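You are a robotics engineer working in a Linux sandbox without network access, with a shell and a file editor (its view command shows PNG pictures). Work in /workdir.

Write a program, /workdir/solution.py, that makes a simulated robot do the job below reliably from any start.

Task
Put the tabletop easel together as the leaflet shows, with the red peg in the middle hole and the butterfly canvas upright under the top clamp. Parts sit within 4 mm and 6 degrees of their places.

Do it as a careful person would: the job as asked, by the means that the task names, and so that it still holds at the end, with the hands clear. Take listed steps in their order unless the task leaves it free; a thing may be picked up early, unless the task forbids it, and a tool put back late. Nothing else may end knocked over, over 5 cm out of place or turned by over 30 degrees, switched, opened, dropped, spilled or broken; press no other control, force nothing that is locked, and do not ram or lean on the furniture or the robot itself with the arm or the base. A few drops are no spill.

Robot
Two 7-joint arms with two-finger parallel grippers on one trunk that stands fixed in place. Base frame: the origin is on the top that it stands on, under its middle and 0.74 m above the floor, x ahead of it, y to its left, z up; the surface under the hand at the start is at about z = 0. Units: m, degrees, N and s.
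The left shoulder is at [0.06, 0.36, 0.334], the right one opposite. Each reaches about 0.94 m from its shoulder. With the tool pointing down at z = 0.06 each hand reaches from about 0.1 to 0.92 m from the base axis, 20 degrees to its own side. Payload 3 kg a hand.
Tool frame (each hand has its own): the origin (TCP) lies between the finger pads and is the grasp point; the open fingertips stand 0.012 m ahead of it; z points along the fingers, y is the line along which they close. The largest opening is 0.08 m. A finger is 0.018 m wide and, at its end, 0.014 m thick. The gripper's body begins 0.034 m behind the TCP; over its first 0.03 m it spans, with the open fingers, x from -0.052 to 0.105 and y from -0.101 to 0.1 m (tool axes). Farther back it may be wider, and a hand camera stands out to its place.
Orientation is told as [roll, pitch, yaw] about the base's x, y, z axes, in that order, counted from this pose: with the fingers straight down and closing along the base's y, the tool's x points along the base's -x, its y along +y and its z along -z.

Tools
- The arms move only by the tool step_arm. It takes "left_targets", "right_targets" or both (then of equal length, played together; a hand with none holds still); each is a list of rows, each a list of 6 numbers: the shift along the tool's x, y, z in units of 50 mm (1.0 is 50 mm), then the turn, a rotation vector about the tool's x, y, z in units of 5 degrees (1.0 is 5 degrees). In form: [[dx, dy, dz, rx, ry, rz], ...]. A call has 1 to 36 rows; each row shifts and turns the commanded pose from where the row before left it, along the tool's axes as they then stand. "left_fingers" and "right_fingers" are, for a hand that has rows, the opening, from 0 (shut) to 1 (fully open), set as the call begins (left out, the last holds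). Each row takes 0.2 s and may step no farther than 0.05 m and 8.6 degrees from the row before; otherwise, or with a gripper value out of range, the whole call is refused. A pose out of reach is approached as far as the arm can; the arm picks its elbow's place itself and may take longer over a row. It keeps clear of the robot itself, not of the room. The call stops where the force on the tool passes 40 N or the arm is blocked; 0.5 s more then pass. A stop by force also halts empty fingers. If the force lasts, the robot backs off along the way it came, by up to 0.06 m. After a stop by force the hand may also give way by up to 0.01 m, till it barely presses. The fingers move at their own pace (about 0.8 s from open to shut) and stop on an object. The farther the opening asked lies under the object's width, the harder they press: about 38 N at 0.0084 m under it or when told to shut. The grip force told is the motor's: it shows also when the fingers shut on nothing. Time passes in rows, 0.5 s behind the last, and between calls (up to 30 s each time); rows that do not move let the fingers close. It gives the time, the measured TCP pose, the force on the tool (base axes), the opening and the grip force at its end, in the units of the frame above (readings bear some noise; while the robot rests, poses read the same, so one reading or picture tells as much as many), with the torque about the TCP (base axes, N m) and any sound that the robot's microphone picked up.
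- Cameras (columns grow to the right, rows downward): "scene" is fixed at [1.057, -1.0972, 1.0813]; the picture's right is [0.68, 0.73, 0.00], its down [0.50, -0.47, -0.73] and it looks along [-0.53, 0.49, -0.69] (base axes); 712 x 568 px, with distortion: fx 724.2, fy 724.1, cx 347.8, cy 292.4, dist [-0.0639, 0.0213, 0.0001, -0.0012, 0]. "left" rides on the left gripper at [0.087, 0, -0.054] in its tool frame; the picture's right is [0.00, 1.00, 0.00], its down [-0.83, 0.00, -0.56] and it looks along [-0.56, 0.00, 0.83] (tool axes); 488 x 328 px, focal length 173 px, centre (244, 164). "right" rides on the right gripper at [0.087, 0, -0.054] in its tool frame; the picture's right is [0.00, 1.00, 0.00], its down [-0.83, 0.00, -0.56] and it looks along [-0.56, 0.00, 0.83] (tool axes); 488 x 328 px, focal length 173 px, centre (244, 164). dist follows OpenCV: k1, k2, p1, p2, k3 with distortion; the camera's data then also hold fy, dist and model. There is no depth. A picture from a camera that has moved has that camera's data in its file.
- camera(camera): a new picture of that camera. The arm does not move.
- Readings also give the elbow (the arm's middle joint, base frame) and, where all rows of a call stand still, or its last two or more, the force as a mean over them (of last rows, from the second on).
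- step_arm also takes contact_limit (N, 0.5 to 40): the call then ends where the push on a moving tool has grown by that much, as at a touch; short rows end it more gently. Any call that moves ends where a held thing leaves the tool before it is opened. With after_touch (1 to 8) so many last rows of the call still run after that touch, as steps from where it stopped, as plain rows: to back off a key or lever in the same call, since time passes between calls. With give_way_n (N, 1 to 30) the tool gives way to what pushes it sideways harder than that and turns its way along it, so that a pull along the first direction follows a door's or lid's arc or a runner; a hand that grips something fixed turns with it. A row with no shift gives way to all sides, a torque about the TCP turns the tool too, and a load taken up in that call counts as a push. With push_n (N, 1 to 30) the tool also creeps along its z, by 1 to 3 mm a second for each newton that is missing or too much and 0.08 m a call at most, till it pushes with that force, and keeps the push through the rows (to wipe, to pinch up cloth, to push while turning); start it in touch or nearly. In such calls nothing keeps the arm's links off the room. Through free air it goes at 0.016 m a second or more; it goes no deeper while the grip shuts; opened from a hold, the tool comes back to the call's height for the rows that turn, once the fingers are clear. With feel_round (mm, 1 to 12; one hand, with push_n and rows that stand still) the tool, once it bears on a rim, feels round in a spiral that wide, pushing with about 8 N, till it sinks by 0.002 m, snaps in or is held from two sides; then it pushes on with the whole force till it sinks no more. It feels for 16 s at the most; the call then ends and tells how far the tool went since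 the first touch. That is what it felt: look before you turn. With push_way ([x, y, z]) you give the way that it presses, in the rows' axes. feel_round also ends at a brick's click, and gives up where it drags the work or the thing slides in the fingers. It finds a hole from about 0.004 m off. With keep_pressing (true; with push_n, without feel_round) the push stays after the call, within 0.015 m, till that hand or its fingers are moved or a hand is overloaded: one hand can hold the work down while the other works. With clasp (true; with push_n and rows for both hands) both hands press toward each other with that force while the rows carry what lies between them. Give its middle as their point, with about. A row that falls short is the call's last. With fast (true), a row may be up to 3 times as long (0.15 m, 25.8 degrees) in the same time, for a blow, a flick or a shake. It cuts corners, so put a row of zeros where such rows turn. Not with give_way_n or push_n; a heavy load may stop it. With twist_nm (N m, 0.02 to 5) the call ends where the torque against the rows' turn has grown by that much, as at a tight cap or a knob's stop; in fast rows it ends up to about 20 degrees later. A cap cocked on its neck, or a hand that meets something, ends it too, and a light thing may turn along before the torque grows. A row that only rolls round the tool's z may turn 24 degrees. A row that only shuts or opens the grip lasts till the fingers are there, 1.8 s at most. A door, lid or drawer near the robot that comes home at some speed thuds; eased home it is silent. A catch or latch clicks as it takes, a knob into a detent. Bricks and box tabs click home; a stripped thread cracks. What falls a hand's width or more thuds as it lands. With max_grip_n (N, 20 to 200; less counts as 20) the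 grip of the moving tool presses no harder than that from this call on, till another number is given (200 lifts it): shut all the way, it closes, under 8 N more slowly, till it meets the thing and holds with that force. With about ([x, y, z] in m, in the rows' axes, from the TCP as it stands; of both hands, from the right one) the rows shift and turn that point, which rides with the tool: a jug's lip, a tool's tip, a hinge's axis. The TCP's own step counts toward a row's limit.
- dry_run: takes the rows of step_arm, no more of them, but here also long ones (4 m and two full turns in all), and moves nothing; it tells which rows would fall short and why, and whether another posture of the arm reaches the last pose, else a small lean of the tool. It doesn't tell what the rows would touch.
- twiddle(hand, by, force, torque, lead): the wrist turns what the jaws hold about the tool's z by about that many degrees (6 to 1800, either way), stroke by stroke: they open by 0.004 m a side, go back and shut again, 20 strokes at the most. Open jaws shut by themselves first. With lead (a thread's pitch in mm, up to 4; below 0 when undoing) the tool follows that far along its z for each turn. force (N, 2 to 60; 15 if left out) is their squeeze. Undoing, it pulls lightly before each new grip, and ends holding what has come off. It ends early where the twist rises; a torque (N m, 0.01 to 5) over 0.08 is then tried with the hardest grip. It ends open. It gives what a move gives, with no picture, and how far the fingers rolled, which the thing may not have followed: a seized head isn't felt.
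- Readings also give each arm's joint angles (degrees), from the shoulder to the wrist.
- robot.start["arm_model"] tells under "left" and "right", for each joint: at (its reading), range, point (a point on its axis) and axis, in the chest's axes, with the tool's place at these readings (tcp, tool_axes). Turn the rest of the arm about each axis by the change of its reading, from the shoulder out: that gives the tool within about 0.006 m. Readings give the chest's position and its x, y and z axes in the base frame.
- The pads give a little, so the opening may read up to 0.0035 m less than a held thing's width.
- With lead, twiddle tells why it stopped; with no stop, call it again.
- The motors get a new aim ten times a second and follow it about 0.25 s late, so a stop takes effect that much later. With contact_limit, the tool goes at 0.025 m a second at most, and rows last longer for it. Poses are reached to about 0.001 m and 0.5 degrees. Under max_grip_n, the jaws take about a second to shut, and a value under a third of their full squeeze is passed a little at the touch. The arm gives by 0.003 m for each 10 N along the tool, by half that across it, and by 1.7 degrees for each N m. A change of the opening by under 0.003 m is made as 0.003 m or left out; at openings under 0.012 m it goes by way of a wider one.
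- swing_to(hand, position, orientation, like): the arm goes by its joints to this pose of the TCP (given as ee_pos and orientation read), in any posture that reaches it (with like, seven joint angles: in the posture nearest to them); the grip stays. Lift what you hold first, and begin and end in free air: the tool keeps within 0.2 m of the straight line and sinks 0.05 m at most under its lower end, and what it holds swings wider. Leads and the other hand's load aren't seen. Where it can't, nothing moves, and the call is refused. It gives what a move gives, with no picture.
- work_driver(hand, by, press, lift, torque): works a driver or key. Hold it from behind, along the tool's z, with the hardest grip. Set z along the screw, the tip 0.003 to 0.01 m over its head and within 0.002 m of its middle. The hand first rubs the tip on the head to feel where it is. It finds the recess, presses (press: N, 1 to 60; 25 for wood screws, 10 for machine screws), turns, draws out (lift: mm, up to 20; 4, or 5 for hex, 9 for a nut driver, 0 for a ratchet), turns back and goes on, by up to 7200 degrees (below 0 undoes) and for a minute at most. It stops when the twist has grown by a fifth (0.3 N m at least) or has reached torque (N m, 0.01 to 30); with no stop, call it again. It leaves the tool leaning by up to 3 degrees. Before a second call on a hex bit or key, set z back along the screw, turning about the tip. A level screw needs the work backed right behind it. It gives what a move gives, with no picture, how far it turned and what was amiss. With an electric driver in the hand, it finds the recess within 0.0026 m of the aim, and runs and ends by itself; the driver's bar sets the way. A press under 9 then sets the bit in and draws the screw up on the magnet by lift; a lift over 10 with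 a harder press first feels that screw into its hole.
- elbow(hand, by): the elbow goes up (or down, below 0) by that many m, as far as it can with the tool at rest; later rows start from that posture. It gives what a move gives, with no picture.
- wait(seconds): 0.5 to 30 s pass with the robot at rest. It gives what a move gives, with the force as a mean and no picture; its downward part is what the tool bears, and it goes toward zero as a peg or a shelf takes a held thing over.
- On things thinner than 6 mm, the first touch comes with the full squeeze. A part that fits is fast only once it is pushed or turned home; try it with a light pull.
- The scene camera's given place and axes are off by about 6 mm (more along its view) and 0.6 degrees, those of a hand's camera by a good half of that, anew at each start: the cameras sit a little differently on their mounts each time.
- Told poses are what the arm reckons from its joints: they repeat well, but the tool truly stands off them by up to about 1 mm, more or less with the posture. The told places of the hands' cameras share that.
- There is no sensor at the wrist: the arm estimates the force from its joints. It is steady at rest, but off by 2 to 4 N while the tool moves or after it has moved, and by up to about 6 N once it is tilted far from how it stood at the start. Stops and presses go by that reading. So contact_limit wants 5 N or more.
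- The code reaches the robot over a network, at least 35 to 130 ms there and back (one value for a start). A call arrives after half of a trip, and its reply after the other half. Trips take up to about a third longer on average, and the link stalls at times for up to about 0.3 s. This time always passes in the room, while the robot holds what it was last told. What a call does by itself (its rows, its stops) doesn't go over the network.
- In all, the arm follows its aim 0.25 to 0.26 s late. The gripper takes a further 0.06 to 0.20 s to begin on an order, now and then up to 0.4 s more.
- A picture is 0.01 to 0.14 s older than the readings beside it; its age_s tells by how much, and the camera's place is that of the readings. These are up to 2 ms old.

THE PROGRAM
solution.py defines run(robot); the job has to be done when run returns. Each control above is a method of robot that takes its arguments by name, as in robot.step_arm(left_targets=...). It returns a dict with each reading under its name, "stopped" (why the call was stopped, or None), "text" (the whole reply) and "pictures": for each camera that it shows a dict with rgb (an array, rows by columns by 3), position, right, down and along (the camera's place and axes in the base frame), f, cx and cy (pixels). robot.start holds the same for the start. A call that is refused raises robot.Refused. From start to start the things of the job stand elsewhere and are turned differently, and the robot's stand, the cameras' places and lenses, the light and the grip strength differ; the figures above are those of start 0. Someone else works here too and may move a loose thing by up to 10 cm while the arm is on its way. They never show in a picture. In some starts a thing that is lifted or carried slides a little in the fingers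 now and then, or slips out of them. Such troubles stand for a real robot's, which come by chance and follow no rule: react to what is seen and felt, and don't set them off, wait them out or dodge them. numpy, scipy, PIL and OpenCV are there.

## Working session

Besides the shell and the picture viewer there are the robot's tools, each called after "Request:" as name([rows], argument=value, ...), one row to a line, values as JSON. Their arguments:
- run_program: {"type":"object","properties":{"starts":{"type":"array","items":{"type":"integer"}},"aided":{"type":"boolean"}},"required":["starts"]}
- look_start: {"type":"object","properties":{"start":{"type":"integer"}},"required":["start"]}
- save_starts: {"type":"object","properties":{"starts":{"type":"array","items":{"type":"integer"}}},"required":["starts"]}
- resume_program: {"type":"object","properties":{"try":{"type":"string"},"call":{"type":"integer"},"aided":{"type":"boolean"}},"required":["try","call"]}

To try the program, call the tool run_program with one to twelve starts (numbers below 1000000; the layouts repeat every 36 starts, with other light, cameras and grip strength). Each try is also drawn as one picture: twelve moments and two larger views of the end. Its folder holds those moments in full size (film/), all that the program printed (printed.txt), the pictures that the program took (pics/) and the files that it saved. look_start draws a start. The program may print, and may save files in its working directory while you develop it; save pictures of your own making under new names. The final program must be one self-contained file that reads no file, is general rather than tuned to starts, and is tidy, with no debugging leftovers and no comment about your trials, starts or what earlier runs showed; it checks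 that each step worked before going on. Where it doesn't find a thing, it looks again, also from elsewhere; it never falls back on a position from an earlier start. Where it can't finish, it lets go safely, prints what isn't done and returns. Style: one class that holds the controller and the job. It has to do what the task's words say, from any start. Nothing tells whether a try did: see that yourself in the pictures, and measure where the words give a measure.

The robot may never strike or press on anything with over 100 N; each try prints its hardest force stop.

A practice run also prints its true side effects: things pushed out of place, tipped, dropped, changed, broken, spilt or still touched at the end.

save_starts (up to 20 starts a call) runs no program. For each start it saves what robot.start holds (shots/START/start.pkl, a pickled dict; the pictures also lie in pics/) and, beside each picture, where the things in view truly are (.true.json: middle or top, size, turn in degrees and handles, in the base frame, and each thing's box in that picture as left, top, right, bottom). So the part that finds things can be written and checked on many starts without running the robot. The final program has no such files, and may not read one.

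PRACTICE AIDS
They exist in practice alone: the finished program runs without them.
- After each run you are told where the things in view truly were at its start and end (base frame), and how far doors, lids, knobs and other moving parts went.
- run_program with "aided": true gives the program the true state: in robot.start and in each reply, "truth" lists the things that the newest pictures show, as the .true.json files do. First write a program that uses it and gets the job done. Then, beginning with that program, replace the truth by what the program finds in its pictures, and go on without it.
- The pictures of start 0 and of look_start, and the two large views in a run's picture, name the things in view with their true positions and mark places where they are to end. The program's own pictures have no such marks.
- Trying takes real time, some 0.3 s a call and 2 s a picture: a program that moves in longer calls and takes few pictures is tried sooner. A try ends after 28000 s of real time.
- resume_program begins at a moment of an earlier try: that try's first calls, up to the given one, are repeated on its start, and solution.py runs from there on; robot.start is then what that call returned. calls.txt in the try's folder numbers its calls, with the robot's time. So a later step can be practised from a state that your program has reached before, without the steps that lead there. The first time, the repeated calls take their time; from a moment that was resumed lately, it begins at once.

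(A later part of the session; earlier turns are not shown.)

```bash
cd /workdir && sed -n 481,930p solution.py
```

```text
        return {'image': cv2.GaussianBlur(picture['rgb'].astype(np.float32), (0, 0), 0.6), 'tool': self.tool,
                'f': picture['f'], 'centre': np.array([picture['cx'], picture['cy']]) - 0.5,
                'hand': self.tool @ move(1.5, 0, 1.5) @ hand}

    def project(self, view, points):
        """Pixels, places in the camera's frame, and which points are in the picture."""
        local = apply(inv(view['tool'] @ self.mount), points)
        pixels = local[:, :2] / np.maximum(local[:, 2:], 1) * view['f'] + view['centre']
        return pixels, local, (local[:, 2] > 20) & (np.abs(pixels - view['centre']) < view['centre'] - 4).all(1)

    @staticmethod
    def colours(view, pixels):
        return cv2.remap(view['image'], pixels.astype(np.float32), None, cv2.INTER_LINEAR, borderMode=cv2.BORDER_REPLICATE)

    def visible(self, view, name, pose, boxes):
        edges, eye = self.edges[name], (view['tool'] @ self.mount)[:3, 3]
        points, normals = apply(pose, edges[:, 0]), edges[:, 1:] @ pose[:3, :3].T
        facing = np.einsum('nij,nj->ni', normals, eye - points) > 0
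        sharp = ((normals[:, 0] * normals[:, 1]).sum(1) < 0.5) & (name != 'peg')
        _, local, inside = self.project(view, points)
        stride = 1 if name == 'peg' else np.clip(local[:, 2] // 120, 1, 3)
        keep = inside & facing.any(1) & (sharp | ~facing.all(1)) & (np.arange(len(points)) % stride == 0)
        keep[keep] = ~self.hidden(np.r_[boxes, view['hand']], (points + 0.25 * normals.sum(1))[keep], eye)
        return edges[keep]

    def match(self, view, name, pose, edges, reach):
        """For each edge point the nearest clear edge in the picture: its pixel, outward normal and weight, and the glare there."""
        points = apply(pose, edges[:, 0])
        pixels = self.project(view, points)[0]
        along = self.project(view, points + np.cross(edges[:, 1], edges[:, 2]) @ pose[:3, :3].T)[0] - pixels
        along /= norm(along, axis=1, keepdims=True) + 1e-9
        across, steps = along[:, ::-1] * (1, -1), np.arange(-reach - 1, reach + 1.1, 0.5)
        outward = self.project(view, points + (edges[:, 1] + edges[:, 2]) @ pose[:3, :3].T)[0] - pixels
        across *= np.where((across * outward).sum(1, keepdims=True) < 0, -1, 1)
        line = pixels[:, None] + steps[:, None] * across[:, None]
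        profile = sum(self.colours(view, line + k * along[:, None]) for k in (-1, 0, 1)) / 3
        contrast = 200 * norm(profile[:, 3:-1] - profile[:, 1:-3], axis=2) / (profile[:, 2:-2].mean(2) + 60)
        slope = norm(profile[:, 2:] ** 1.5 - profile[:, :-2] ** 1.5, axis=2)
        left, middle, right, steps = slope[:, :-2], slope[:, 1:-1], slope[:, 2:], steps[2:-2]
        merit = ((middle >= left) & (middle > right)) * np.minimum(contrast, 25) * np.exp(-1.4 * (steps / reach) ** 2)
        if name == 'peg':
            # The glossy head mirrors things, so on it only a step from red to another colour counts.
            red = profile @ (1, -2, 1) / (profile.sum(2) + 20)
            beyond = np.pad(red, ((0, 0), (0, 2)), 'edge')[:, 6:]
            merit *= (edges[:, :1, 1] > 0) | (beyond < np.minimum(red[:, :-4] - 0.03, 0.07))
        pick = np.arange(len(points)), merit.argmax(1)
        shift = steps[pick[1]] + 0.25 * (left - right)[pick] / np.minimum((left - 2 * middle + right)[pick], -1e-6)
        weight = np.clip((contrast[pick] - 4) / 12, 0, 1) * (merit[pick] > 0)
        return pixels + (shift * (weight > 0))[:, None] * across, across, weight, (profile[..., 0] > 246).mean(1)

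    def fit(self, views, groups, reaches=(6, 4, 2.5, 1.5), calibrate=False):
        """Fits things to the edges in the pictures, and with calibrate also the camera's seat on the hand.

        A group moves as one: it is a dict of guessed poses, a frame, and its slack in that frame.
        Returns the poses and their support, the share of the visible edges that the pictures bear out.
        """
        poses = {name: pose for group in groups for name, pose in group[0].items()}
        slack = np.concatenate([group[2] for group in groups] + [(4, 4, 8, 1, 1, 1) if calibrate else [1e-4] * 6])
        state, mount = np.zeros(len(slack)), self.mount
        for reach in reaches:
            boxes = np.concatenate([pose @ SHAPES[name] for name, pose in {**self.poses, **poses}.items()
                                    if name != 'board' or name in poses])
            pairs = []
            for k, (members, frame, _) in enumerate(groups):
                for name, view in itertools.product(members, views):
                    edges = self.visible(view, name, poses[name], boxes)
                    if len(edges):
                        pairs.append((slice(6 * k, 6 * k + 6), frame, name, view, edges[:, 0],
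                                      *self.match(view, name, poses[name], edges, reach)))
            for _ in range(3):
                matrix, vector = np.diag(slack ** -2.0), -state / slack ** 2
                for own, frame, name, view, points, found, across, weight, _ in pairs:
                    pixels, local, _ = self.project(view, apply(poses[name], points))
                    error = ((found - pixels) * across).sum(1)
                    pull = np.c_[across, -(across * local[:, :2]).sum(1) / local[:, 2]] * view['f'] / local[:, 2:]
                    to_frame = inv(frame) @ view['tool'] @ self.mount
                    push, lever = pull @ to_frame[:3, :3].T, apply(to_frame, local) - state[own][:3]
                    jacobian = np.zeros((len(points), len(state)))
                    jacobian[:, own] = np.c_[push, np.radians(np.cross(lever, push))]
                    jacobian[:, -6:] = -np.c_[pull, np.radians(np.cross(local, pull))]
                    trust = weight / (1 + (4 * error / reach) ** 2)
                    # Blur makes a thing look a little fatter or thinner; that must not count as distance.
                    swell = trust @ jacobian / (trust.sum() + 1)
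                    matrix += jacobian.T @ (trust[:, None] * (jacobian - swell))
                    vector += (jacobian - swell).T @ (trust * error)
                state += np.linalg.solve(matrix, vector)
                if calibrate:
                    self.mount = mount @ twist(state[-6:])
                for k, (members, frame, _) in enumerate(groups):
                    for name, pose in members.items():
                        poses[name] = frame @ twist(state[6 * k:6 * k + 6]) @ inv(frame) @ pose
        # A few edges may fit by chance, the more so with several pictures to choose from.
        borne, count = 0, 10 if len(views) == 1 else 40
        for _, _, name, view, points, found, across, weight, glare in pairs:
            error = ((found - self.project(view, apply(poses[name], points))[0]) * across).sum(1)
            error -= np.clip(weight @ error / (weight.sum() + 5), -1, 1)
            # Edges that run in a rare direction count for more, as they alone tell a shift along the others.
            rarity = (((across @ across[::len(across) // 100 + 1].T) ** 8).mean(1) + 0.002) ** -0.5
            merit = weight * np.exp(-0.5 * (error / 0.6) ** 2)
            borne += len(points) * np.average(merit, weights=rarity)
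            count += len(points) * np.average(1 - 0.6 * glare * (1 - merit), weights=rarity)
        return poses, borne / count

    def refit(self, views, members, frame, slack, shifts):
        """The best fit of a group from guesses that are shifted in its frame."""
        groups = [({name: guess @ inv(frame) @ pose for name, pose in members.items()}, guess, slack)
                  for guess in (frame @ twist(shift) for shift in shifts)]
        return max((self.fit(views, [group]) for group in groups), key=lambda option: option[1])

    @staticmethod
    def lying(name, pose, give=0):
        """The group for a thing that lies on the table, with at least so much give in its height and tilt."""
        height, tilt = {'ledge': (4, 8), 'clamp': (4, 8), 'canvas': (2, 2), 'peg': (0.3, 0.2)}.get(name, (1, 0.2))
        tilt = tilt if name == 'peg' else max(tilt, give / 2)
        return {name: pose}, move(*apply(pose, MIDDLES[name])), (10, 10, max(height, give), tilt, tilt, 8)

    def neighbours(self, name):
        """The boxes of things that a part cannot overlap. A big part may have shoved the loose ones aside."""
        others = ['foot', 'leaflet'] + list(STEPS[max(len(self.built), 1):]) * (name not in ('mast', 'canvas'))
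        return np.concatenate([TABLE] + [self.poses[other] @ SHAPES[other] for other in others if other in self.poses.keys() - {name}])

    def sweep(self, views, name, rest, area, count, cell=2.5):
        """The places and headings in the area where the outline of a thing's top fits the pictures best."""
        points, normals = apply(rest, self.edges[name][:, 0]), self.edges[name][:, 1:] @ rest[:3, :3].T
        rim = (normals[:, :, 2].min(1) < 0.01) & (normals[:, :, 2].max(1) > 0.01)
        rim &= points[:, 2] < 1 if name == 'leaflet' else ~self.hidden(rest @ SHAPES[name], points + 0.25 * normals.sum(1), 1e4 * Z)
        pick = np.flatnonzero(rim)[::rim.sum() // 90 + 1]
        points, inward = points[pick], np.angle(-normals[pick].sum(1) @ (1, 1j, 0))
        # Wood may look lighter or darker than the table: with its angle doubled, an edge counts the same either way.
        fold = 1 if name in TINTS else 2
        levels, pad = np.round(points[:, 2] / 4) * 4, int(norm(points[:, :2], axis=1).max() / cell) + 2
        xs, ys = (np.arange(area[i] - pad * cell, area[i + 1] + pad * cell, cell) for i in (0, 2))
        floor, slopes = np.stack(np.meshgrid(xs, ys, [0], indexing='ij'), -1).reshape(-1, 3), {}
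        taken = self.hidden(self.neighbours(name), floor + max(levels.min() - 17, 0) * Z, 1e5 * Z).reshape(len(xs), -1)
        free = 1 - cv2.dilate(taken.astype(np.uint8), np.ones((3, 3)))
        for level in np.unique(levels):
            total = seen = 0
            for view in views:
                pixels, local, inside = self.project(view, floor + level * Z)
                image = self.colours(view, pixels.reshape(len(xs), -1, 2)) @ np.float32(TINTS.get(name, WOOD)).T
                slope = np.array(np.gradient(np.atleast_3d(cv2.GaussianBlur(image, (0, 0), 0.8)), axis=(0, 1)))
                low = inside & (pixels[:, 1] > 200)
                inside[low] = ~self.hidden(inv(view['tool'] @ self.mount) @ view['hand'], local[low], np.zeros(3))
                weight = (inside & (pixels[:, 1] < 280)) * (300 / np.maximum(norm(local, axis=1), 100)) ** 4
                weight = np.float32(weight).reshape(len(xs), -1, 1)
                total = total + weight * slope / (norm(slope, axis=(0, 3))[..., None] + 6)
                seen = seen + weight
            slope = (total[0] + 1j * total[1]) / (seen + 0.05)
            slope = free * (slope ** fold).sum(2) / (norm(slope, axis=2) + 1e-6) ** (fold - 1)
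            slopes[level] = [cv2.GaussianBlur(np.float32(part), (0, 0), 0.8) for part in (slope.real, slope.imag)]
        rows, columns, found = len(xs) - 2 * pad, len(ys) - 2 * pad, []
        for yaw in np.arange(0, 360, np.clip(200 / pad, 2.5, 15)):
            spin, score = turn('z', yaw)[:2, :2].T, np.zeros((rows, columns), np.float32)
            cells = np.round(points[:, :2] @ spin / cell).astype(int) + pad
            for (i, j), normal, level in zip(cells, np.complex64(np.exp(1j * fold * (inward + np.radians(yaw)))), levels):
                for share, slope in zip((normal.real, normal.imag), slopes[level]):
                    score += share * slope[i:i + rows, j:j + columns]
            for _ in range(2):
                i, j = np.unravel_index(score.argmax(), score.shape)
                found.append((score[i, j], xs[i + pad], ys[j + pad], yaw))
                score[max(i - 6, 0):i + 7, max(j - 6, 0):j + 7] = -1e3
        best, half = [], 45 if name in TWINS and np.abs(rest[2, :3]).max() > 0.999 else 180
        for _, x, y, yaw in sorted(found, reverse=True):
            if all(np.hypot(x - u, y - v) > 12 or abs((yaw - w + half) % (2 * half) - half) > 25 for u, v, w in best):
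                best.append((x, y, yaw))
                if len(best) == count:
                    break
        return [move(x, y) @ turn('z', yaw) @ rest for x, y, yaw in best]

    def marks(self, views, name, pose):
        """From 0 to 1, how well the colours fit: the mast's dark holes, or the upright butterfly's spots and wings."""
        if name not in ('mast', 'canvas'):
            return 1.0
        shares = []
        for view in views:
            eye = apply(inv(pose), (view['tool'] @ self.mount)[:3, 3])
            if name == 'mast':
                points = [(0, 8 * np.sign(eye[1]), z + beside) for beside in (0, 12) for z in HOLES]
            else:
                points = [(side * x, -8.5, z) for x, z in ((23.5, 81), (32.5, 90), (30, 56)) for side in (-1, 1)]
            pixels, _, inside = self.project(view, apply(pose, points))
            red, green, blue = self.colours(view, pixels[None])[0].T
            if inside.all() and name == 'mast':
                shares.append(np.mean(red[:3] < 0.7 * red[3:]))
            elif inside.all() and eye[1] < -0.2 * norm(eye):
                shares.append(np.mean([red[:2] > 1.4 * blue[:2], blue[2:4] > 1.15 * green[2:4],
                                       green[4:] > np.maximum(1.2 * red, 0.87 * blue)[4:]]))
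        return max(shares, default=0.4 if name == 'canvas' else 0.0)

    def falls(self, name):
        poses = [(turn('xy', spin) @ inv(move(*MIDDLES[name])), height) for *spin, height in FALLS[name]]
        return [move(z=height - apply(pose, self.edges[name][:, 0])[:, 2].min()) @ pose for pose, height in poses]

    def search(self, views, name, rests, area=TABLE_TOP, give=0):
        """Finds a part in its berth or in an area, resting in one of these ways, and tells whether it did."""
        def rated(poses, support):
            free = self.gaps(poses[name] @ SHAPES[name], self.neighbours(name)).min() > -5
            return max(((free * support * (0.6 + 0.4 * self.marks(views, name, twin)), twin)
                        for twin in poses[name] @ TWINS.get(name, [move()])), key=lambda option: option[0])

        guesses = [self.poses.pop(name)] if name in self.poses else []
        if not views:
            return False
        guesses += [guess for rest in rests for guess in self.sweep(views, name, rest, area, 6)]
        if name in BERTHS:
            guesses += [self.poses['board'] @ turn('z', spin) @ BERTHS[name] @ RESTS[name] for spin in (0, 180)]
        options = sorted((rated(*self.fit(views, [self.lying(name, guess, give)], (4, 3, 2, 1.5))) for guess in guesses),
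                         key=lambda option: -option[0])
        for _, pose in options[:4] if name in ('ledge', 'clamp') or give else ():
            members, frame, slack = self.lying(name, pose, give)
            tilts = [(0, 0, 0, tilt.real, tilt.imag, 0) for tilt in 1.25 * slack[3] * np.exp(2j * np.pi * np.arange(6) / 6)]
< truncated lines 212-221 >
...       views = []
        for place, heading, pitch in outlooks:
            lowest = move(*place) @ turn('yz', (pitch, heading)) @ DOWN @ move(*-LENS)
            poses = np.array([move(z=height) @ lowest for height in range(rise, 200, 30)])
            for pose in poses[self.hand_gaps(poses, self.obstacles()) > 30][:1]:
                with contextlib.suppress(RuntimeError):
                    self.travel(pose)
                    views.append(self.look())
        return views

    def survey(self, rise):
        """Looks over the table from six sides, finds what is there and measures how the camera sits."""
        self.poses = {}
        views = self.look_round(OUTLOOKS, rise)
        if len(views) < 4:
            return False
        groups = [self.lying(name, self.sweep(views, name, RESTS[name], TABLE_TOP, 1)[0]) for name in ('board', 'foot')]
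        self.poses.update(self.fit(views, groups, (8, 6, 4, 3, 2, 1.5), calibrate=True)[0])
        # Only the leaflet's lower edge is matched, which may be off lengthwise: so it is taken to be longer.
        self.poses['leaflet'] = self.sweep(views, 'leaflet', RESTS['leaflet'], TABLE_BACK, 1)[0] @ np.diag([1.7, 1, 1, 1])
        for name in ('canvas', 'mast', 'ledge', 'clamp', 'peg'):
            self.search(views, name, [RESTS[name]])
        groups = [self.lying(name, pose) for name, pose in self.poses.items() if name != 'leaflet']
        poses, support = self.fit(views, groups, (2, 1.5), calibrate=True)
        self.poses.update(poses)
        # The board's outline is the same both ways round, but the parts in their berths tell which it is.
        if sum(apply(inv(poses['board']) @ poses[name], MIDDLES[name]) @ BERTHS[name][:3, 3] for name in BERTHS if name in poses) < 0:
            self.poses['board'] = poses['board'] @ turn('z', 180)
        return support > 0.45

    # ---- Planning

    @staticmethod
    def grips(name):
        """Ways to hold a part: a cost, the tool's pose in the part's frame, and the width held."""
        if name == 'foot':
            return [(abs(tilt - 10) / 60, SOCKET @ pointing((0, 0, -17), -Z, ahead, tilt), 56 if ahead[1] else 40)
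                    for ahead in (X, -X, Y, -Y) for tilt in (-30, -12, 0, 12, 30, 45)]
        if name == 'mast':
            return [(abs(tilt - 52) / 10 + abs(z - 276) / 20 + high / 3, pointing(z * Z + high * up, -up, -Z, tilt), 24 if up[1] else 16)
                    for up in (X, -X, Y, -Y) for z in (276, 280, 262) for tilt in (52, 45, 35) for high in (2, 7.5)]
        if name == 'peg':
            return [(abs(tilt + 20) / 5 + height - 9, pointing((0, -16, height), -Z, -Y, tilt), 17)
                    for tilt in (-25, -20, -15) for height in (9, 9.8)]
        if name == 'ledge':
            return [(abs(tilt - 45) / 10 + abs(x - 62) / 10 + (z - 17) / 3, pointing((side * x, -19.9, z), -Z, -side * X, tilt), 32.2)
                    for side in (-1, 1) for x in (56, 62, 68, 74) for tilt in (45, 38, 30) for z in (17, 20)]
        if name == 'canvas':
            return [(abs(tilt - 42) / 10 + (18 - inset) / 8, pointing((side * (65 - inset), 0, 131 - inset), -Z, -side * X, tilt), 17)
                    for side in (-1, 1) for tilt in (50, 42, 34, 25) for inset in (18, 10)]
        return [(abs(tilt - 32) / 15 + (z - 17) / 3, pointing((0, -8.5, z) - back * ahead, -Z, ahead, tilt), 52 if ahead[1] else 55)
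                for ahead in (X, -X, Y, -Y) for tilt in (42, 32, 20, 8) for back in (4, 12) for z in (17, 20)]

    def holds(self, name):
        """Ways to lift a part however it lies, told as the grips are."""
        found = []
        for (point, axis, width), into, side, tilt, back in itertools.product(HOLDS[name], (X, Y, Z, -X, -Y, -Z), (-1, 1), TILTS, (0, 6, 11)):
            if not axis @ into and into @ self.poses[name][2, :3] < -0.55:
                grip = pointing(point, into, side * np.cross(axis, into), tilt) @ move(z=-back)
                if self.gaps(grip @ np.r_[self.fingers(width + 2, width + 22), HAND, WRIST], SHAPES[name]).min() > 0:
                    found.append((back / 6, grip, width))
        return found

    @staticmethod
    def backed(tool, distance):
        """The tool drawn back from a grip: upwards, or lengthwise where one finger is over the other."""
        return tool @ move(z=-distance) if abs(tool[2, 1]) > 0.25 else move(z=distance) @ tool

    def goals(self, name):
        """The ways in which a part may go in, each with a cost: the part's pose in place and, for the mast, its lean."""
        if name == 'foot':
            return [(0, move(self.poses['board'][0, 3] + 40, -690) @ turn('z', -170), None)]
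        host, place = PLACES[name]
        goal = self.poses[host] @ place
        if name == 'mast':
            return [(cost, goal @ turn('z', spin), np.array([side, front])) for side in (-1, 1)
                    for cost, spin, front in ((0, 0, -1), (5, 180, 1))]
        if name == 'peg':
            return [(abs(roll) / 60, goal @ turn('y', roll), None) for roll in (-40, 40, -55, 55)]
        return [(0, goal, None)]

    @staticmethod
    def leaning(goal, lean, angle, inset, depth):
        """The mast leaning both ways, with its low corner so far inside the socket's corner and below the rim."""
        return (goal @ move(*lean * (CORNER - inset), SOCKET_DEPTH - depth)
                @ twist((0, 0, 0, -lean[1] * angle, lean[0] * angle, 0)) @ move(*-lean * CORNER))

    def approach(self, name, goal, lean, grip):
        """A part's poses on its way home: in sight of its host, at the entry, and in place."""
        back = 20 * (self.misses % 2)
        if name == 'mast':
            # The more level the fingers are, the more the hand has to nod for its camera to see the foot.
            nod = grip @ turn('y', max(52 + np.degrees(np.arcsin(grip[2, 2])), 0)) @ inv(grip)
            entry = self.leaning(goal, lean, LEAN, 5, -8)
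            return [move(*(goal @ grip)[:2, 2] * -(60 + back), 25) @ entry @ nod, entry, goal]
        if name == 'foot':
            offsets = (0, 0, 30), (0, 0, 30)
        elif name == 'peg':
            offsets = (0, -26, 0) - (65 + back) * grip[:3, 2], (0, -22, 0) - 25 * grip[:3, 2]
        elif name == 'canvas':
            offsets = (0, -45 - back, 25), (0, -1, 12)
        else:
            rise = MAST - PLACES[name][1][2, 3]
            offsets = (0, -90 - back, rise + 12), (0, 0, rise + 4)
        return [goal @ move(*offset) for offset in offsets] + [goal]

    def tightness(self, tools, boxes, obstacles, least=-1.5):
        """A cost that grows as the hand comes near things; the fingertips may come nearer than the rest."""
        gaps = self.gaps(np.array(tools)[:, None] @ np.r_[boxes, HAND, WRIST], obstacles).min(0)
        tips, rest = gaps[:len(boxes)].min(), gaps[len(boxes):].min()
        return np.inf if tips < least or rest < 1 else 3 / (tips + 2) + 6 / rest

    def plan_placing(self, name, grip, width):
        """The cheapest way to put a part in place with this grip: the cost, which goal, and the posture to begin in."""
        obstacles = self.obstacles(name)
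        best = (np.inf, None, None)
        for index, (cost, goal, lean) in enumerate(self.goals(name)):
            # A mast that leans towards the hand would turn the camera away from the foot.
            if lean is not None and lean @ grip[:2, 2] < 0:
                continue
            tools = [pose @ grip for pose in self.approach(name, goal, lean, grip)]
            tools.append(tools[-1] @ move(z=-HOVER))
            between = tools[1] @ twist(untwist(inv(tools[1]) @ tools[2]) / 2)
            cost += self.tightness(tools + [between], self.fingers(width, width + 14), obstacles)
            if cost < best[0]:
                strain, posture = self.posture(tools, obstacles)
                best = min(best, (cost + strain, index, posture), key=lambda option: option[0])
        return best

    def parkings(self, name, grip, width, count):
        """Ways to set a part down on a free spot, as far as can be right way up, the best first: cost, tool pose and posture."""
        obstacles, options = self.obstacles(name), []
        load, fingers = inv(grip) @ SHAPES[name], self.fingers(width, width + 14)
        for spot, heading, tilt in itertools.product(SPOTS, range(0, 360, 45), TILTS):
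            spot = apply(self.poses['board'], spot)
            tool = pointing(spot, -Z, turn('z', heading)[:3, 0], tilt)
            up, boxes = (tool @ inv(grip))[2, :3], tool @ np.r_[load, fingers, HAND, WRIST]
            if np.abs(up).max() > 0.99:
                tool[2, 3] += spot[2] + 4 - (boxes[:, 2, 3] - np.abs(boxes[:, 2, :3]).sum(1)).min()
                part = tool @ inv(grip)
                wrong = {'mast': abs(up[2]), 'peg': abs(up[1])}.get(name, 1 - up[2])
                x, _, z = apply(part, MIDDLES[name])
                cramped, near_edge = max(420 - norm((spot - self.pivots[0])[:2]), 0), max(x - self.poses['board'][0, 3] - 60, 0)
                cost = 15 * wrong + z / 10 + cramped / 40 + near_edge / 10 + self.random.uniform(0, 2)
                options.append((cost + self.tightness([tool], np.r_[load, fingers], obstacles), tool))
        for cost, tool in sorted(options, key=lambda option: option[0])[:count]:
            strain, posture = self.posture([move(z=HOVER) @ tool, tool], obstacles) if cost < np.inf else (np.inf, None)
            if strain < np.inf:
                yield cost + strain, tool, posture

    def plan_parking(self, name, grip, width):
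        return next(self.parkings(name, grip, width, 12), (np.inf, None, None))

    def handy(self, name, pose):
        """Tells whether the part whose turn it is could go straight to its place if it lay like this."""
        known, self.poses = self.poses, {**self.poses, name: pose}
        plan = name == STEPS[len(self.built)] and self.plan_grasp(name, self.grips(name), self.plan_placing)
        self.poses = known
        return bool(plan)

    def reaches(self, paths, opening, obstacles):
        """Those paths of the tool that are clear and that the arm can follow: a cost, the path and the posture to begin in."""
        for tools in paths:
            cost = self.tightness(tools, self.fingers(opening, opening), obstacles, 1)
            strain, posture = self.posture(tools, obstacles) if cost < np.inf else (np.inf, None)
            if strain < np.inf:
                yield cost + strain, tools, posture

    @staticmethod
    def clasps(side):
        """Ways to set one corner of the shut fingertips on the flat canvas's side, in the frame of the hinge."""
        for (camera, lean), yaw, roll in itertools.product(((1, 12), (1, 22), (-1, 35)), (-50, -30, -12, 12, 30, 50), (-14, 0, 14)):
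            grip = turn('xy', (roll, yaw)) @ pointing((0, 0, 0), -Y, camera * side * X, -camera * lean)
            corners = apply(grip, [(x, y, 12) for x in (-9, 9) for y in (-14, 14)])
            corner = corners[np.argmin(side * corners[:, 0])]
            height = corner[1] - corners[:, 1].min()
            # The fingertips pass just over the table, or just over the board if that lies beside the canvas.
            for lift in {max(height + floor - 8.5, 0) for floor in (2, 7.7)}:
                if lift < 4.5:
                    yield move(65 * side, lift) @ move(*-corner) @ grip

    def hinge_paths(self, obstacles):
        """Paths for a hinge near an edge of the flat canvas, the shortest first: lifted level, over a free spot and down."""
        paths = []
        for hinge in self.poses['canvas'] @ TWINS['canvas'] @ move(z=HINGE):
            level = move(*-hinge[:3, 3]) @ levelled(hinge, 0)
            upright = turn('z', bearing(hinge)) @ move(z=4) @ SHAPES['canvas']
            for spot in [hinge[:3, 3] * (1, 1, 0), *apply(self.poses['board'], SPOTS)]:
                inland = spot[0] < self.poses['board'][0, 3] + 100
                if hinge[2, 1] > 0 and inland and self.gaps(move(*spot) @ upright, obstacles).min() > 3:
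                    lowering = [move(*spot + (HINGE + rise) * Z) @ level for rise in (40, -3)]
                    paths.append([hinge, move(*hinge[:2, 3], HINGE + 45) @ level, *lowering])
        return sorted(paths, key=lambda path: norm(path[1] - path[2]) + self.random.uniform(0, 100))

    def clasp_options(self, hand, side, path, obstacles):
        """The ways for one hand to go along a hinge's path: a cost, its side, grip and posture, and its limbs on the way."""
        self.use(hand)
        beside, options = path[0] @ move(x=BESIDE * side), []
        frames = [move(z=HOVER) @ beside, beside, *path]
        for cost, tools, posture in self.reaches([frames @ grip for grip in self.clasps(side)], 0, obstacles):
            postures = list(itertools.accumulate(tools, lambda last, tool: self.inverse(tool, last[None], 20)[0][0], initial=posture))
            if np.abs(np.array(postures)[..., None] - self.limits).min() > 12:
                options.append((cost, (side, inv(beside) @ tools[1], posture), [self.limbs(posture) for posture in postures]))
        return options

    def plan_clasping(self):
        """A way to take the flat canvas between both hands: the hinge's path, and each hand's side, grip and posture."""
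        obstacles = self.obstacles('canvas')[len(self.other_arm):]
        for path in self.hinge_paths(obstacles)[:10]:
            side = 1 if path[0][1, 0] < 0 else -1
            pairs = itertools.product(self.clasp_options('left', -side, path, obstacles), self.clasp_options('right', side, path, obstacles))
            for left, right in sorted(pairs, key=lambda pair: pair[0][0] + pair[1][0]):
                if all(self.gaps(*limbs).min() > 12 for limbs in zip(left[2], right[2])):
                    return path, {'left': left[1], 'right': right[1]}
        return ()

    def drags(self, obstacles):
        """Ways to shift the flat canvas, the best first: over nothing new, and to where both hands reach it well."""
        canvas, ways = self.poses['canvas'], []
        x, y, _ = apply(canvas, MIDDLES['canvas'])
        heading = bearing(canvas)
        start, floor = move(x, y), turn('z', heading) @ blocks((-65, 65, -65, 65, 2, 40))
        before = np.array([self.gaps(start @ floor, box[None])[0] for box in obstacles])
        walls = (before > 0) | (obstacles[:, 2, 3] > 30)
        for dx, dy, yaw in self.random.uniform((-80, -150, -40), (160, 150, 40), (800, 3)):
            frames = np.array([start @ twist((dx * k, dy * k, 0, 0, 0, yaw * k)) for k in np.linspace(0, 1, 7)])
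            gaps = np.array([self.gaps(frames @ floor, box[None]).min() for box in obstacles[walls & (before < 220)]])
            if np.all(gaps > np.minimum(before[walls & (before < 220)], 7) - 2):
                off = np.hypot(x + dx - self.poses['board'][0, 3] - 85, max(abs(y + dy + 220) - 120, 0))
                ways.append((off / 15 + abs((heading + yaw + 25) % 90 - 45) / 15, frames[::3] @ inv(start)))
```

```bash
cd /workdir && sed -n 931,1190p solution.py
```

```text
        return [shifts for _, shifts in sorted(ways, key=lambda way: way[0])]

    def plan_dragging(self):
        """A way to drag the flat canvas under two fingertips: the tool's poses and a posture."""
        obstacles, face = self.obstacles('canvas'), apply(self.poses['canvas'], MIDDLES['canvas']) + 26 * Z
        for shifts in self.drags(obstacles[len(self.other_arm) + 1:])[:24:4]:
            for ahead, tilts in ((0, (-28, 0, 28)), (15, (-43, 43))):
                presses = [pointing(face + ahead * X, -Z, turn('z', heading)[:3, 0], tilt) for heading in range(0, 360, 30) for tilt in tilts]
                options = list(self.reaches([[move(z=HOVER) @ press, *shifts @ press] for press in presses], 70, obstacles))
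                if options:
                    return min(options, key=lambda option: option[0])[1:]
        return ()

    def plan_grasp(self, name, grips, plan_next):
        """The best of these grips for taking a part and going on with it: the grip, its slant, width and opening, and a posture.

        On a part that lies askew the fingers may close at a slant, on the level, which sets it straight.
        """
        pose, obstacles, options = self.poses[name], self.obstacles(name), []
        for cost, grip, width in grips:
            ways = [(0.5, move(), 22), (0.9, move(), 12)]
            if 0.1 < abs((pose @ grip)[2, 1]) < 0.5:
                ways.append((5, inv(pose @ grip) @ levelled(pose @ grip, 1), 24))
            for extra, slant, spare in ways:
                tools = [self.backed(pose @ grip @ slant, distance) for distance in (HOVER, 40, 20, 8, 0)]
                extra += self.tightness(tools, self.fingers(width, width + spare), obstacles)
                extra += self.random.uniform(0, 2) * max(self.fumbles + self.misses // 2 - 1, 0)
                options.append((cost + extra, grip, slant, width, width + spare, [tools[0], tools[-1]]))
        best = (np.inf,)
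        for cost, grip, slant, width, opening, tools in sorted(options, key=lambda option: option[0]):
            if cost + 1 >= best[0]:
                break
            strain, posture = self.posture(tools, obstacles)
            if cost + strain < best[0]:
                cost += strain + plan_next(name, grip, width)[0]
                best = min(best, (cost, grip, slant, width, opening, posture), key=lambda option: option[0])
        return best[1:]

    def hindrances(self, name):
        """The neighbours that have to go, if that is enough to get hold of a part."""
        gaps = {part: self.gaps(self.poses[name] @ SHAPES[name], self.poses[part] @ SHAPES[part]).min()
                for part in STEPS[len(self.built):] if part != name}
        known, near = self.poses, sorted((part for part in gaps if gaps[part] < 80), key=gaps.get)
        for count in range(len(near)):
            self.poses = {part: pose for part, pose in known.items() if part not in near[:count + 1]}
            plan = self.plan_clasping() if self.flat(name) else self.plan_grasp(name, self.holds(name), self.plan_parking)
            self.poses = known
            if plan:
                return near[count::-1]
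        return []

    # ---- Keeping track

    def find(self, name, rise=0):
        """Looks for a part from above, round the hand and then over the whole table, and takes a closer look at it."""
        def round_about(x, y, height, corners):
            return [((np.clip(x, 200 + height / 2, 480) + u * height, y + v * height, height), -200 * v, 15) for u, v in corners]

        self.jaws(80)
        views, pair, square = [], ((-0.1, 0.33), (0.1, -0.33)), ((-0.3, -0.3), (0.3, -0.3), (0.3, 0.3), (-0.3, 0.3))
        rounds = (round_about(*self.tool[:2, 3], 330, pair), OUTLOOKS[3:], OUTLOOKS[:3],
                  round_about(0, 0, 330, pair), round_about(0, -750, 330, pair))
        for index, outlooks in enumerate(rounds):
            views += self.look_round(outlooks, rise)
            # Something near the hand may only look like the part, so after repeated failures the whole table is seen first.
            if (index > 1 or self.fumbles % 3 < 2) and self.search(views, name, self.falls(name), give=12):
                x, y, z = apply(self.poses[name], MIDDLES[name])
                closer = self.look_round(round_about(x, y, 200 + z, square), rise)
                if self.search(closer, name, self.falls(name), (x - 110, x + 110, y - 110, y + 110), 12):
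                    return
                views += closer
        raise LookupError(f'the {name} is not to be found')

    def flat(self, name):
        return name == 'canvas' and abs(self.poses[name][2, 1]) > 0.8

    def see_butterfly(self):
        """Tells whether it is known which way up the butterfly is. If need be, it looks at both faces of the canvas."""
        for heading, side in itertools.product((-90, 90, 0), (-1, 1)):
            if self.butterfly_seen or self.flat('canvas'):
                break
            views = self.look_round([(apply(self.poses['canvas'], (0, 110 * side, 65)) + 180 * Z, heading, 15)])
            self.poses['canvas'] = max(self.poses['canvas'] @ TWINS['canvas'], key=lambda twin: self.marks(views, 'canvas', twin))
            self.butterfly_seen = self.marks(views, 'canvas', self.poses['canvas']) > 0.6
        return self.butterfly_seen

    def find_easel(self):
        """Looks for the foot from over the mast's height; what is built on it goes with it."""
        foot = self.poses['foot']
        self.find('foot', 130)
        self.poses.update({part: self.poses['foot'] @ inv(foot) @ self.poses[part] for part in self.built[1:]})
        self.easel_lost = False

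    def measure_load(self, view):
        """Measures how the held part sits in the fingers, where it may have slid or swung."""
        name, load = self.held, {self.held: self.tool @ self.in_hand}
        if name == 'peg':
            poses, support = self.fit([view], [(load, self.tool @ move(z=9), (0.8, 1.5, 3, 0.2, 0.5, 0.2))], (8, 5, 3, 2, 1.5))
            # The bright wood behind it eats into the dark head's far edge, so it seems deeper in the fingers than it is.
            poses[name] = move(*0.7 * self.tool[:3, 2]) @ poses[name]
        else:
            poses, support = self.fit([view], [(load, self.tool, (1, 1, 1, 0.5, 1, 0.5))], (4, 3, 2.5, 2, 1.5, 1.5))
            downs = -(self.pickup[0] @ inv(self.in_hand))[2, :3], -self.tool[2, :3]
            shifts = {(far * x, 0, far * z, 0, pitch, 0) for far in range(0, 43, 6) for x, _, z in downs for pitch in range(-42, 43, 7)}
            slid, better = self.refit([view], load, self.tool, (3, 1, 3, 1, 6, 1), shifts)
            if better > support + min(0.02 + 0.01 * norm(untwist(inv(self.tool) @ slid[name] @ inv(self.in_hand))), 0.12):
                poses, support = slid, better
        if support < SEEN:
            raise RuntimeError(f'the {name} has shifted in the fingers')
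        self.poses.update(poses)
        self.in_hand = inv(self.tool) @ poses[name]

    def measure_easel(self, view):
        """Measures where the easel stands and how its mast leans, and tells whether it is still about there."""
        foot, slack = self.poses['foot'], (4, 4, 0.5, 0.1, 0.1, 2)
        level = move(*foot[:2, 3]) @ turn('z', bearing(foot))
        easel = {'foot': level}
        easel.update({part: level @ PLACES['mast'][1] @ SAG @ inv(self.poses['mast']) @ self.poses[part] for part in self.built[1:]})
        poses, support = self.fit([view], [(easel, level, slack)])
        if support < 0.6 or self.misses:
            shifts = [(x, y, 0, 0, 0, yaw) for x in (0, -7, 7) for y in (0, -7, 7, 14) for yaw in (0, -4, 4)]
            shifted, better = self.refit([view], easel, level, slack, shifts)
            if better > support + 0.06:
                poses, support = shifted, better
        self.easel_lost = support < SEEN + 0.07
        if not self.easel_lost:
            self.poses.update(poses)
            if 'mast' in easel:
                upper, socket = {part: poses[part] for part in self.built[1:]}, poses['foot'] @ SOCKET @ move(z=-20)
                self.poses.update(self.fit([view], [(upper, socket, (0.1, 0.1, 0.1, 1, 1, 1))])[0])
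        return not self.easel_lost

    def measure_part(self, view, name, height=0):
        """Looks for a part at or up to a height over its place: its pose, whether it is seen, and its share of the error allowed."""
        host, place = PLACES[name]
        goal = self.poses[host] @ place
        slack = {'mast': (0.3, 0.3, 0.5, 1, 1, 1), 'peg': (0.5, 3, 0.5, 1, 0.1, 1),
                 'canvas': (4, 2, 0.5, 1, 0.3, 1.5)}.get(name, (0.5, 0.5, 2, 1, 1, 1))
        sideways = range(-36, 37, 9) if name == 'canvas' else [0]
        shifts = [(x, 0, 0, 0, 0, 0) for x in sideways]
        shifts += [(0, 0, z, 0, cant, 0) for z in np.arange(4, height + 2, 4) for cant in range(-18, 19, 6)]
        poses, support = self.refit([view], {name: goal}, goal, slack, shifts)
        off = inv(goal) @ poses[name]
        error = max(norm(apply(off, MIDDLES[name]) - MIDDLES[name]) / 4, norm(untwist(off)[3:]) / 6)
        return poses[name], support > SEEN, error

    def front_views(self):
        """Views of the whole easel from in front of it, taken one by one as they are wanted."""
        for side in (-110, 0):
            x, y, _ = self.poses['foot'][:3, :3] @ (side, -230, 0)
            yield from self.look_round([(self.poses['foot'][:3, 3] + (x, y, 330), np.degrees(np.arctan2(-y, -x)), -15)])

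    # ---- The job

    def pick_up(self, name):
        """Takes a part so that it can go into its place. If it lies badly for that, things are rearranged first."""
        for _ in range(8):
            self.target = name
            for part in STEPS[len(self.built):]:
                if part not in self.poses:
                    self.find(part)
            plan = (name != 'canvas' or self.see_butterfly()) and self.plan_grasp(name, self.grips(name), self.plan_placing)
            if plan:
                return self.take(name, *plan)
            if not self.rearrange(name):
                break
        raise RuntimeError(f'the {name} lies where it cannot be gripped')

    def rearrange(self, name):
        """Sets a part down better or, if it cannot be lifted, moves a neighbour out of the way."""
        ways = (self.drag, self.stand_up) if self.clasp_failed else (self.stand_up, self.drag)
        if self.shift(name) or (self.flat(name) and any(way() for way in ways)):
            return True
        return any(self.shift(part) for part in self.hindrances(name))

    def shift(self, name):
        """Moves a part to a free spot, and tells whether there was a way to take it."""
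        plan = self.plan_grasp(name, self.holds(name), self.plan_parking)
        if plan:
            self.take(name, *plan)
            self.park(name)
        return bool(plan)

    def drag(self):
        """Drags the flat canvas some way under two fingertips, and tells whether there was a way to try it."""
        plan = self.plan_dragging()
        if not plan:
            return False
        (above, start, *_, end), posture = plan
        self.clasp_failed = False
        self.jaws(70)
        self.travel(above, posture)
        self.slide(start, 4, touch=7)
        way = self.line(self.aim, self.aim @ inv(start) @ end, 1.7, 1)
        self.follow([self.aim] * 6 + way, push_n=6, push_way=(-self.aim[2, :3]).tolist())
        self.slide(move(z=HOVER) @ self.tool)
        self.find('canvas')
        return True

    def stand_up(self):
        """Takes the flat canvas between both hands and stands it on its edge, and tells whether there was a way to try it."""
        plan = self.plan_clasping()
        if not plan:
            return False
        path, hands = plan
        self.clasp_failed = True
        try:
            for hand, (side, grip, posture) in reversed(hands.items()):
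                self.use(hand)
                self.jaws(0)
                self.travel(move(z=HOVER) @ path[0] @ move(x=BESIDE * side) @ grip, posture)
            for hand, (side, grip, _) in hands.items():
                self.use(hand)
                beside = path[0] @ move(x=BESIDE * side) @ grip
                if self.slide(beside, 4, touch=7) and self.tool[2, 3] > beside[2, 3] + 3:
                    raise RuntimeError('the fingers met something beside the canvas')
                self.slide(path[0] @ move(x=1.5 * side) @ grip, 2)
            self.clasp(path, hands)
            self.clasp_failed = False
        finally:
            for hand, (side, *_) in hands.items():
                self.use(hand)
                self.slide(move(*12 * side * path[1][:3, 0]) @ self.aim, 4)
            self.make_way()
        self.find('canvas')
        return True

    def clasp(self, path, hands):
        """Carries the canvas along the hinge's path. Rocking the hands against each other lets it swing down upright."""
        start, lifted, over, down = path
        steps = [(frame, 0) for frame in [start] * 9 + self.line(start, lifted, 5) + self.line(lifted, over, 8)]
        steps += [(over, min(11, (80 - k) / 3) * np.sin(k * np.pi / 8)) for k in range(80)]
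        steps += [(frame, 0) for frame in self.line(over, down, 3)]
        rows = {f'{hand}_targets': self.rows([frame @ turn('x', side * angle) @ move(*-grip[:3, 3]) @ grip for frame, angle in steps])
                for hand, (side, grip, _) in hands.items()}
        span = norm(hands['left'][1][:3, 3] - hands['right'][1][:3, 3])
        for k in range(0, len(steps) - 1, 10):
            stopped = self.step(**{key: value[k:k + 10] for key, value in rows.items()}, clasp=True, push_n=4,
                                about=(inv(hands['right'][1])[:3, 3] / 1000).tolist())['stopped']
            gap = 1000 * norm(np.subtract(self.reply['left_ee_pos'], self.reply['right_ee_pos']))
            if stopped or abs(gap - span) > 10:
                raise RuntimeError('the canvas was lost between the hands')

    def park(self, name):
        options = list(self.parkings(name, inv(self.in_hand), self.held_width, 40))
        if not options:
            return self.put_back()
        _, tool, posture = next((option for option in options if self.handy(name, option[1] @ self.in_hand)), options[0])
        self.travel(move(z=25) @ tool, posture)
        self.set_down(35)
        self.find(name)

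    def take(self, name, grip, slant, width, opening, posture):
        """Grips a part and lifts it, looking again on the way down in case it has been moved."""
        self.target = name
        self.jaws(opening)
        self.travel(self.backed(self.poses[name] @ grip @ slant, HOVER), posture)
        views, (part, frame, loose) = [], self.lying(name, self.poses[name], 0 if name == 'peg' else 2)
        # What shows through a part's hole may feign a tilt, so it is also fitted at the tilt that it is known to have.
        groups = [(part, frame, loose), (part, frame, np.minimum(loose, (10, 10, 1, 0.3, 0.3, 8)))]
```

```bash
cd /workdir && sed -n 1191,1441p solution.py
```

```text
        for distance in (25, 0, None):
            views.append(self.look())
            poses = max((self.fit(views, [group], (6, 4, 2.5, 1.5, 1.5)) for group in groups), key=lambda option: option[1])[0]
            shift = norm(apply(poses[name], MIDDLES[name]) - apply(self.poses[name], MIDDLES[name]))
            if self.fit(views[-1:], [(poses, frame, [0.2] * 6)], (1.5,))[1] < SEEN or shift > (4 if views[1:] else 8):
                raise RuntimeError(f'the {name} is not where it was')
            self.poses.update(poses)
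            if distance is not None and self.slide(self.backed(self.poses[name] @ grip @ slant, distance), 4, touch=7):
                raise RuntimeError(f'the fingers met something on their way to the {name}')
        self.pickup = self.poses[name] @ grip @ slant @ inv(grip), posture
        self.close_on(name, self.pickup[0], grip, width)
        if self.slide(move(z=20 if name == 'foot' else HOVER) @ self.aim, 10):
            raise RuntimeError(f'the {name} does not come free')

    def close_on(self, name, pose, grip, width):
        """Shuts the fingers on a part. They centre and square it, so it can be off the grip only along their pads."""
        off = untwist(inv(pose @ grip) @ self.tool) * (1, 0, 1, 0, 1, 0)
        self.jaws(0)
        if not -4.5 < self.opening - width < 2.5:
            raise RuntimeError(f'the fingers did not close on the {name}')
        self.held, self.held_width, self.in_hand = name, self.opening, inv(grip @ twist(off))

    def let_go(self, retreat):
        if self.held:
            self.poses[self.held], self.held = self.tool @ self.in_hand, None
        self.jaws(self.opening + 14)
        self.slide(retreat, 10)

    def withdraw(self):
        """Opens the empty hand and draws it away from whatever it may touch."""
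        self.let_go(self.backed(self.aim, np.clip(250 - self.aim[2, 3], 0, HOVER)))

    def set_down(self, depth):
        """Lowers the hand by so much or until its load bears, and lets go."""
        goal = move(z=-depth) @ self.aim
        if self.slide(goal, 2, touch=5):
            self.slide(goal, 2, touch=8)
        self.let_go(self.backed(self.aim, HOVER))

    def put_back(self):
        tool, posture = self.pickup[0] @ inv(self.in_hand), self.pickup[1]
        self.travel(move(z=HOVER) @ tool, posture)
        self.slide(move(z=20) @ tool, 4, touch=8)
        self.set_down(self.aim[2, 3] - tool[2, 3] + 1.5)

    def carry(self, pose, step, touch=None, about=(0, 0, 0)):
        """Moves the held part to a pose, and tells whether it was stopped."""
        return self.slide(pose @ inv(self.in_hand), step, touch, apply(self.in_hand, about))

    def held_point(self, frame, point=(0, 0, 0)):
        """Where a point of the held part is in a frame."""
        return apply(inv(frame) @ self.tool @ self.in_hand, point)

    def lower(self, goal, stages, seat=3.5, cants=(0, 0, 0)):
        """Lowers the held part along its axis, each stage to a height over the goal, and tells how high it ends.

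        A touch within the seat ends it. Higher up the part may only stick, so it tries again, canted by each of these angles.
        """
        for height, step in stages:
            for attempt, cant in enumerate(cants):
                if cant:
                    level, middle = self.held_point(goal)[2], move(*apply(self.in_hand, (0, 0, 9)))
                    self.in_hand = middle @ turn('y', cant) @ inv(middle) @ self.in_hand
                    self.carry(goal @ move(z=level), 1)
                stopped = self.carry(goal @ move(z=height), step, 7 if attempt else 5)
                if not stopped or self.held_point(goal)[2] < seat:
                    break
            if stopped:
                break
        return self.held_point(goal)[2]

    def thread_on(self, goal, top):
        """Slides a collar over the mast's top and down, and tells whether to let it go.

        If it bears on the top, it is not pressed. If it jams, it is let go to right itself: pulling it would lift the mast.
        """
        return (self.lower(goal, [(top - 8, 1.5)], cants=[0]) < top - 1.5
                and self.lower(goal, [(top - 12, 1.5), (5, 5), (-10, 1.5)], cants=(0, 0, 2.5, -5, 7.5, -10, 5)) < top - 6)

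    def tip_in(self, goal, lean):
        """Sets the leaning mast's low corner into the socket, draws it into the socket's corner and rights it there."""
        corner, inset = (*lean * CORNER, 0), (6, 7.5, 4)[self.misses % 3]
        self.carry(self.leaning(goal, lean, LEAN, inset, 10), 1.5, 5)
        depth = SOCKET_DEPTH - self.held_point(goal, corner)[2] - 0.3
        # The arm gives as the corner is held back, which would lift it over the rim: so it is aimed deeper.
        self.carry(self.leaning(goal, lean, LEAN, inset - 9, depth + 2.5), 1.5)
        self.carry(self.leaning(goal, lean, 0, inset - 9, depth + 0.5), 8, about=corner)
        height = SOCKET_DEPTH - depth - 10
        return (self.lower(self.leaning(goal, lean, 0, inset - 8, SOCKET_DEPTH), [(height, 1.5)]) < height + 3
                and abs(self.lower(self.leaning(goal, lean, 0, inset - 6.5, SOCKET_DEPTH), [(8, 4), (-9, 1.5)], 6)) < 6)

    def plug_in(self, goal, far_view):
        """Pushes the peg in. The easel gives way to a peg that misses the hole, so it has to be seen to stay put."""
        mast, slack = self.poses['mast'], (1.5, 3, 1.5, 0.1, 0.1, 0.1)
        self.poses.update(self.fit([far_view, self.look()], [({'mast': mast}, goal, slack)], (2.5, 2, 1.5, 1.5))[0])
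        spiral = 0.5 * np.sqrt(self.misses) * np.exp(2.4j * self.misses)
        goal = self.poses['mast'] @ move(spiral.imag, 0, spiral.real) @ inv(mast) @ goal
        easel, heel = {part: self.poses[part] for part in self.built}, self.poses['foot'] @ move(y=95)
        self.carry(goal @ move(y=-25), 4)
        for depth in (7, 22):
            self.carry(goal @ move(y=depth - 20), 1.5)
            still, tipped, shoved = (0, 0, 0, 0, 0, 0), (0, 0, 0, -depth / 2, 0, 0), (0, depth, 0, 0, 0, 0)
            poses, support = self.refit([self.look()], easel, heel, (1.5, 1.5, 0.5, 1, 0.5, 1), (still, tipped, shoved))
            tip = self.held_point(poses['mast'] @ PLACES['peg'][1], (0, 20, 0))
            if support < SEEN or tip[1] < min(depth, 20) - 3:
                return False
        return True

    def bring(self, name):
        """Carries the held part into sight of its place, and tells which of its goals it is bound for."""
        cost, index, posture = self.plan_placing(name, inv(self.in_hand), self.held_width)
        if np.isinf(cost):
            raise RuntimeError(f'the {name} cannot reach its place as it is held')
        self.travel(self.approach(name, *self.goals(name)[index][1:], inv(self.in_hand))[0] @ inv(self.in_hand), posture)
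        return index

    def stand_foot(self):
        """Stands the foot where the arm can reach all round it."""
        _, goal, _ = self.goals('foot')[self.bring('foot')]
        self.lower(goal, [(-4, 1.5)])
        self.let_go(self.aim @ move(z=-HOVER))
        poses, support = self.fit([self.look()], [({'foot': goal}, goal, (3, 3, 0.5, 0.2, 0.2, 2))])
        if support < SEEN:
            raise RuntimeError('the foot does not stand where it was put')
        self.poses.update(poses)

    def put(self, name):
        """Brings the held part to its place. It lets go only once the part is felt or seen to be home."""
        index, view = self.bring(name), self.look()
        self.measure_load(view)
        if not self.measure_easel(view):
            raise RuntimeError('the easel is not where it was')
        _, goal, lean = self.goals(name)[index]
        entry = self.approach(name, goal, lean, inv(self.in_hand))[1]
        if self.carry(entry, 10, 8):
            raise RuntimeError(f'the {name} met something on its way')
        if name == 'mast':
            seated = self.tip_in(goal, lean)
        elif name == 'peg':
            seated = self.plug_in(goal, view)
        elif name == 'canvas':
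            seated = -7.5 < self.lower(goal, [(-10, 1.5)]) < 4.5
        else:
            seated = self.thread_on(goal, MAST - PLACES[name][1][2, 3])
        if not (seated and self.release(name, goal)):
            axis = -goal[:3, 1] if name == 'peg' else goal[:3, 2]
            self.slide(move(*axis * (axis @ (entry - self.tool @ self.in_hand)[:3, 3] + 5)) @ self.aim, 4)
            raise RuntimeError(f'the {name} did not go into its place')

    def release(self, name, goal):
        """Lets go and looks whether the part sits in its place. If it sits badly, it takes hold of it again and squares it."""
        host, place = PLACES[name]
        tool, posture, width, spin = self.aim, self.joints, self.held_width, inv(self.poses[host] @ place) @ goal
        left_at = self.held_point(goal)
        self.let_go(tool @ move(z=-HOVER))
        self.poses[name] = goal @ move(z=max(left_at[2], 0))
        for view in itertools.chain([self.look()], self.front_views()):
            self.measure_easel(view)
            pose, seen, error = self.measure_part(view, name, left_at[2])
            if seen and error < 0.7:
                self.poses[name] = pose if name in ('mast', 'canvas') else self.poses[host] @ place
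                return True
            if seen and error > 2:
                break
        if not seen:
            raise RuntimeError(f'the {name} did not stay in its place')
        tool = move(*pose[:3, 3] - apply(goal, left_at)) @ tool
        self.travel(tool @ move(z=-HOVER), posture)
        self.slide(tool, 4, touch=7)
        self.close_on(name, pose @ spin, inv(self.in_hand), width)
        if name in ('ledge', 'clamp'):
            self.carry(goal @ move(z=self.held_point(goal)[2]), 1.5)
        return False

    def build(self, name):
        """Does one step of the leaflet, making good whatever goes wrong on the way."""
        self.target, self.misses, self.fumbles = name, 0, 0
        for _ in range(TRIES):
            try:
                if self.held and (self.held != name or self.misses % 2 == 0):
                    self.put_back()
                if not self.held:
                    if self.fumbles:
                        self.withdraw()
                    if self.easel_lost:
                        self.find_easel()
                    self.pick_up(name)
                if name == 'foot':
                    self.stand_foot()
                else:
                    self.put(name)
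                self.built.append(name)
                return
            except RuntimeError as trouble:
                print(f'Setback: {trouble}.')
                if self.held:
                    self.misses += 1
                else:
                    self.fumbles += 1
                    self.poses.pop(self.target, None)
        raise RuntimeError(f'the {name} would not go into its place')

    def inspect(self):
        """Steps back and looks at the easel: the parts that are not seen to be in their places."""
        doubtful = self.built[1:]
        for view in self.front_views() if doubtful and 'foot' in self.poses else ():
            self.measure_easel(view)
            verdicts = {name: self.measure_part(view, name) for name in doubtful}
            doubtful = [name for name, (pose, seen, error) in verdicts.items()
                        if not seen or error > 1 or (name == 'canvas' and self.marks([view], name, pose) < 0.6)]
            if not doubtful:
                break
        return doubtful

    def make_way(self):
        """Parks the left arm. Should it not get there, the right arm keeps clear of it where it stands."""
        self.use('left')
        for _ in range(3):
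            with contextlib.suppress(RuntimeError):
                self.travel(*PARKED)
                break
        self.use('right')

    def prepare(self):
        self.make_way()
        if not any(self.survey(rise) for rise in (0, 40, 80)):
            raise LookupError('the board and the foot are not to be found')

    def give_up(self):
        """Puts down what the hand holds, where it came from or else straight below, and takes the hand away."""
        for way in (self.put_back, lambda: self.set_down(self.tool[2, 3])):
            with contextlib.suppress(RuntimeError):
                if self.held:
                    way()
        with contextlib.suppress(RuntimeError):
            self.withdraw()

    def run(self):
        try:
            self.prepare()
            for name in STEPS:
                self.build(name)
        except (RuntimeError, LookupError) as trouble:
            print(f'Stopped: {trouble}.')
            self.give_up()
        missing = [*self.inspect(), *STEPS[len(self.built):]]
        print(f'Not seen to be in place: {", ".join(missing)}.' if missing else 'The easel is put together.')


def run(robot):
    Easel(robot).run()
```

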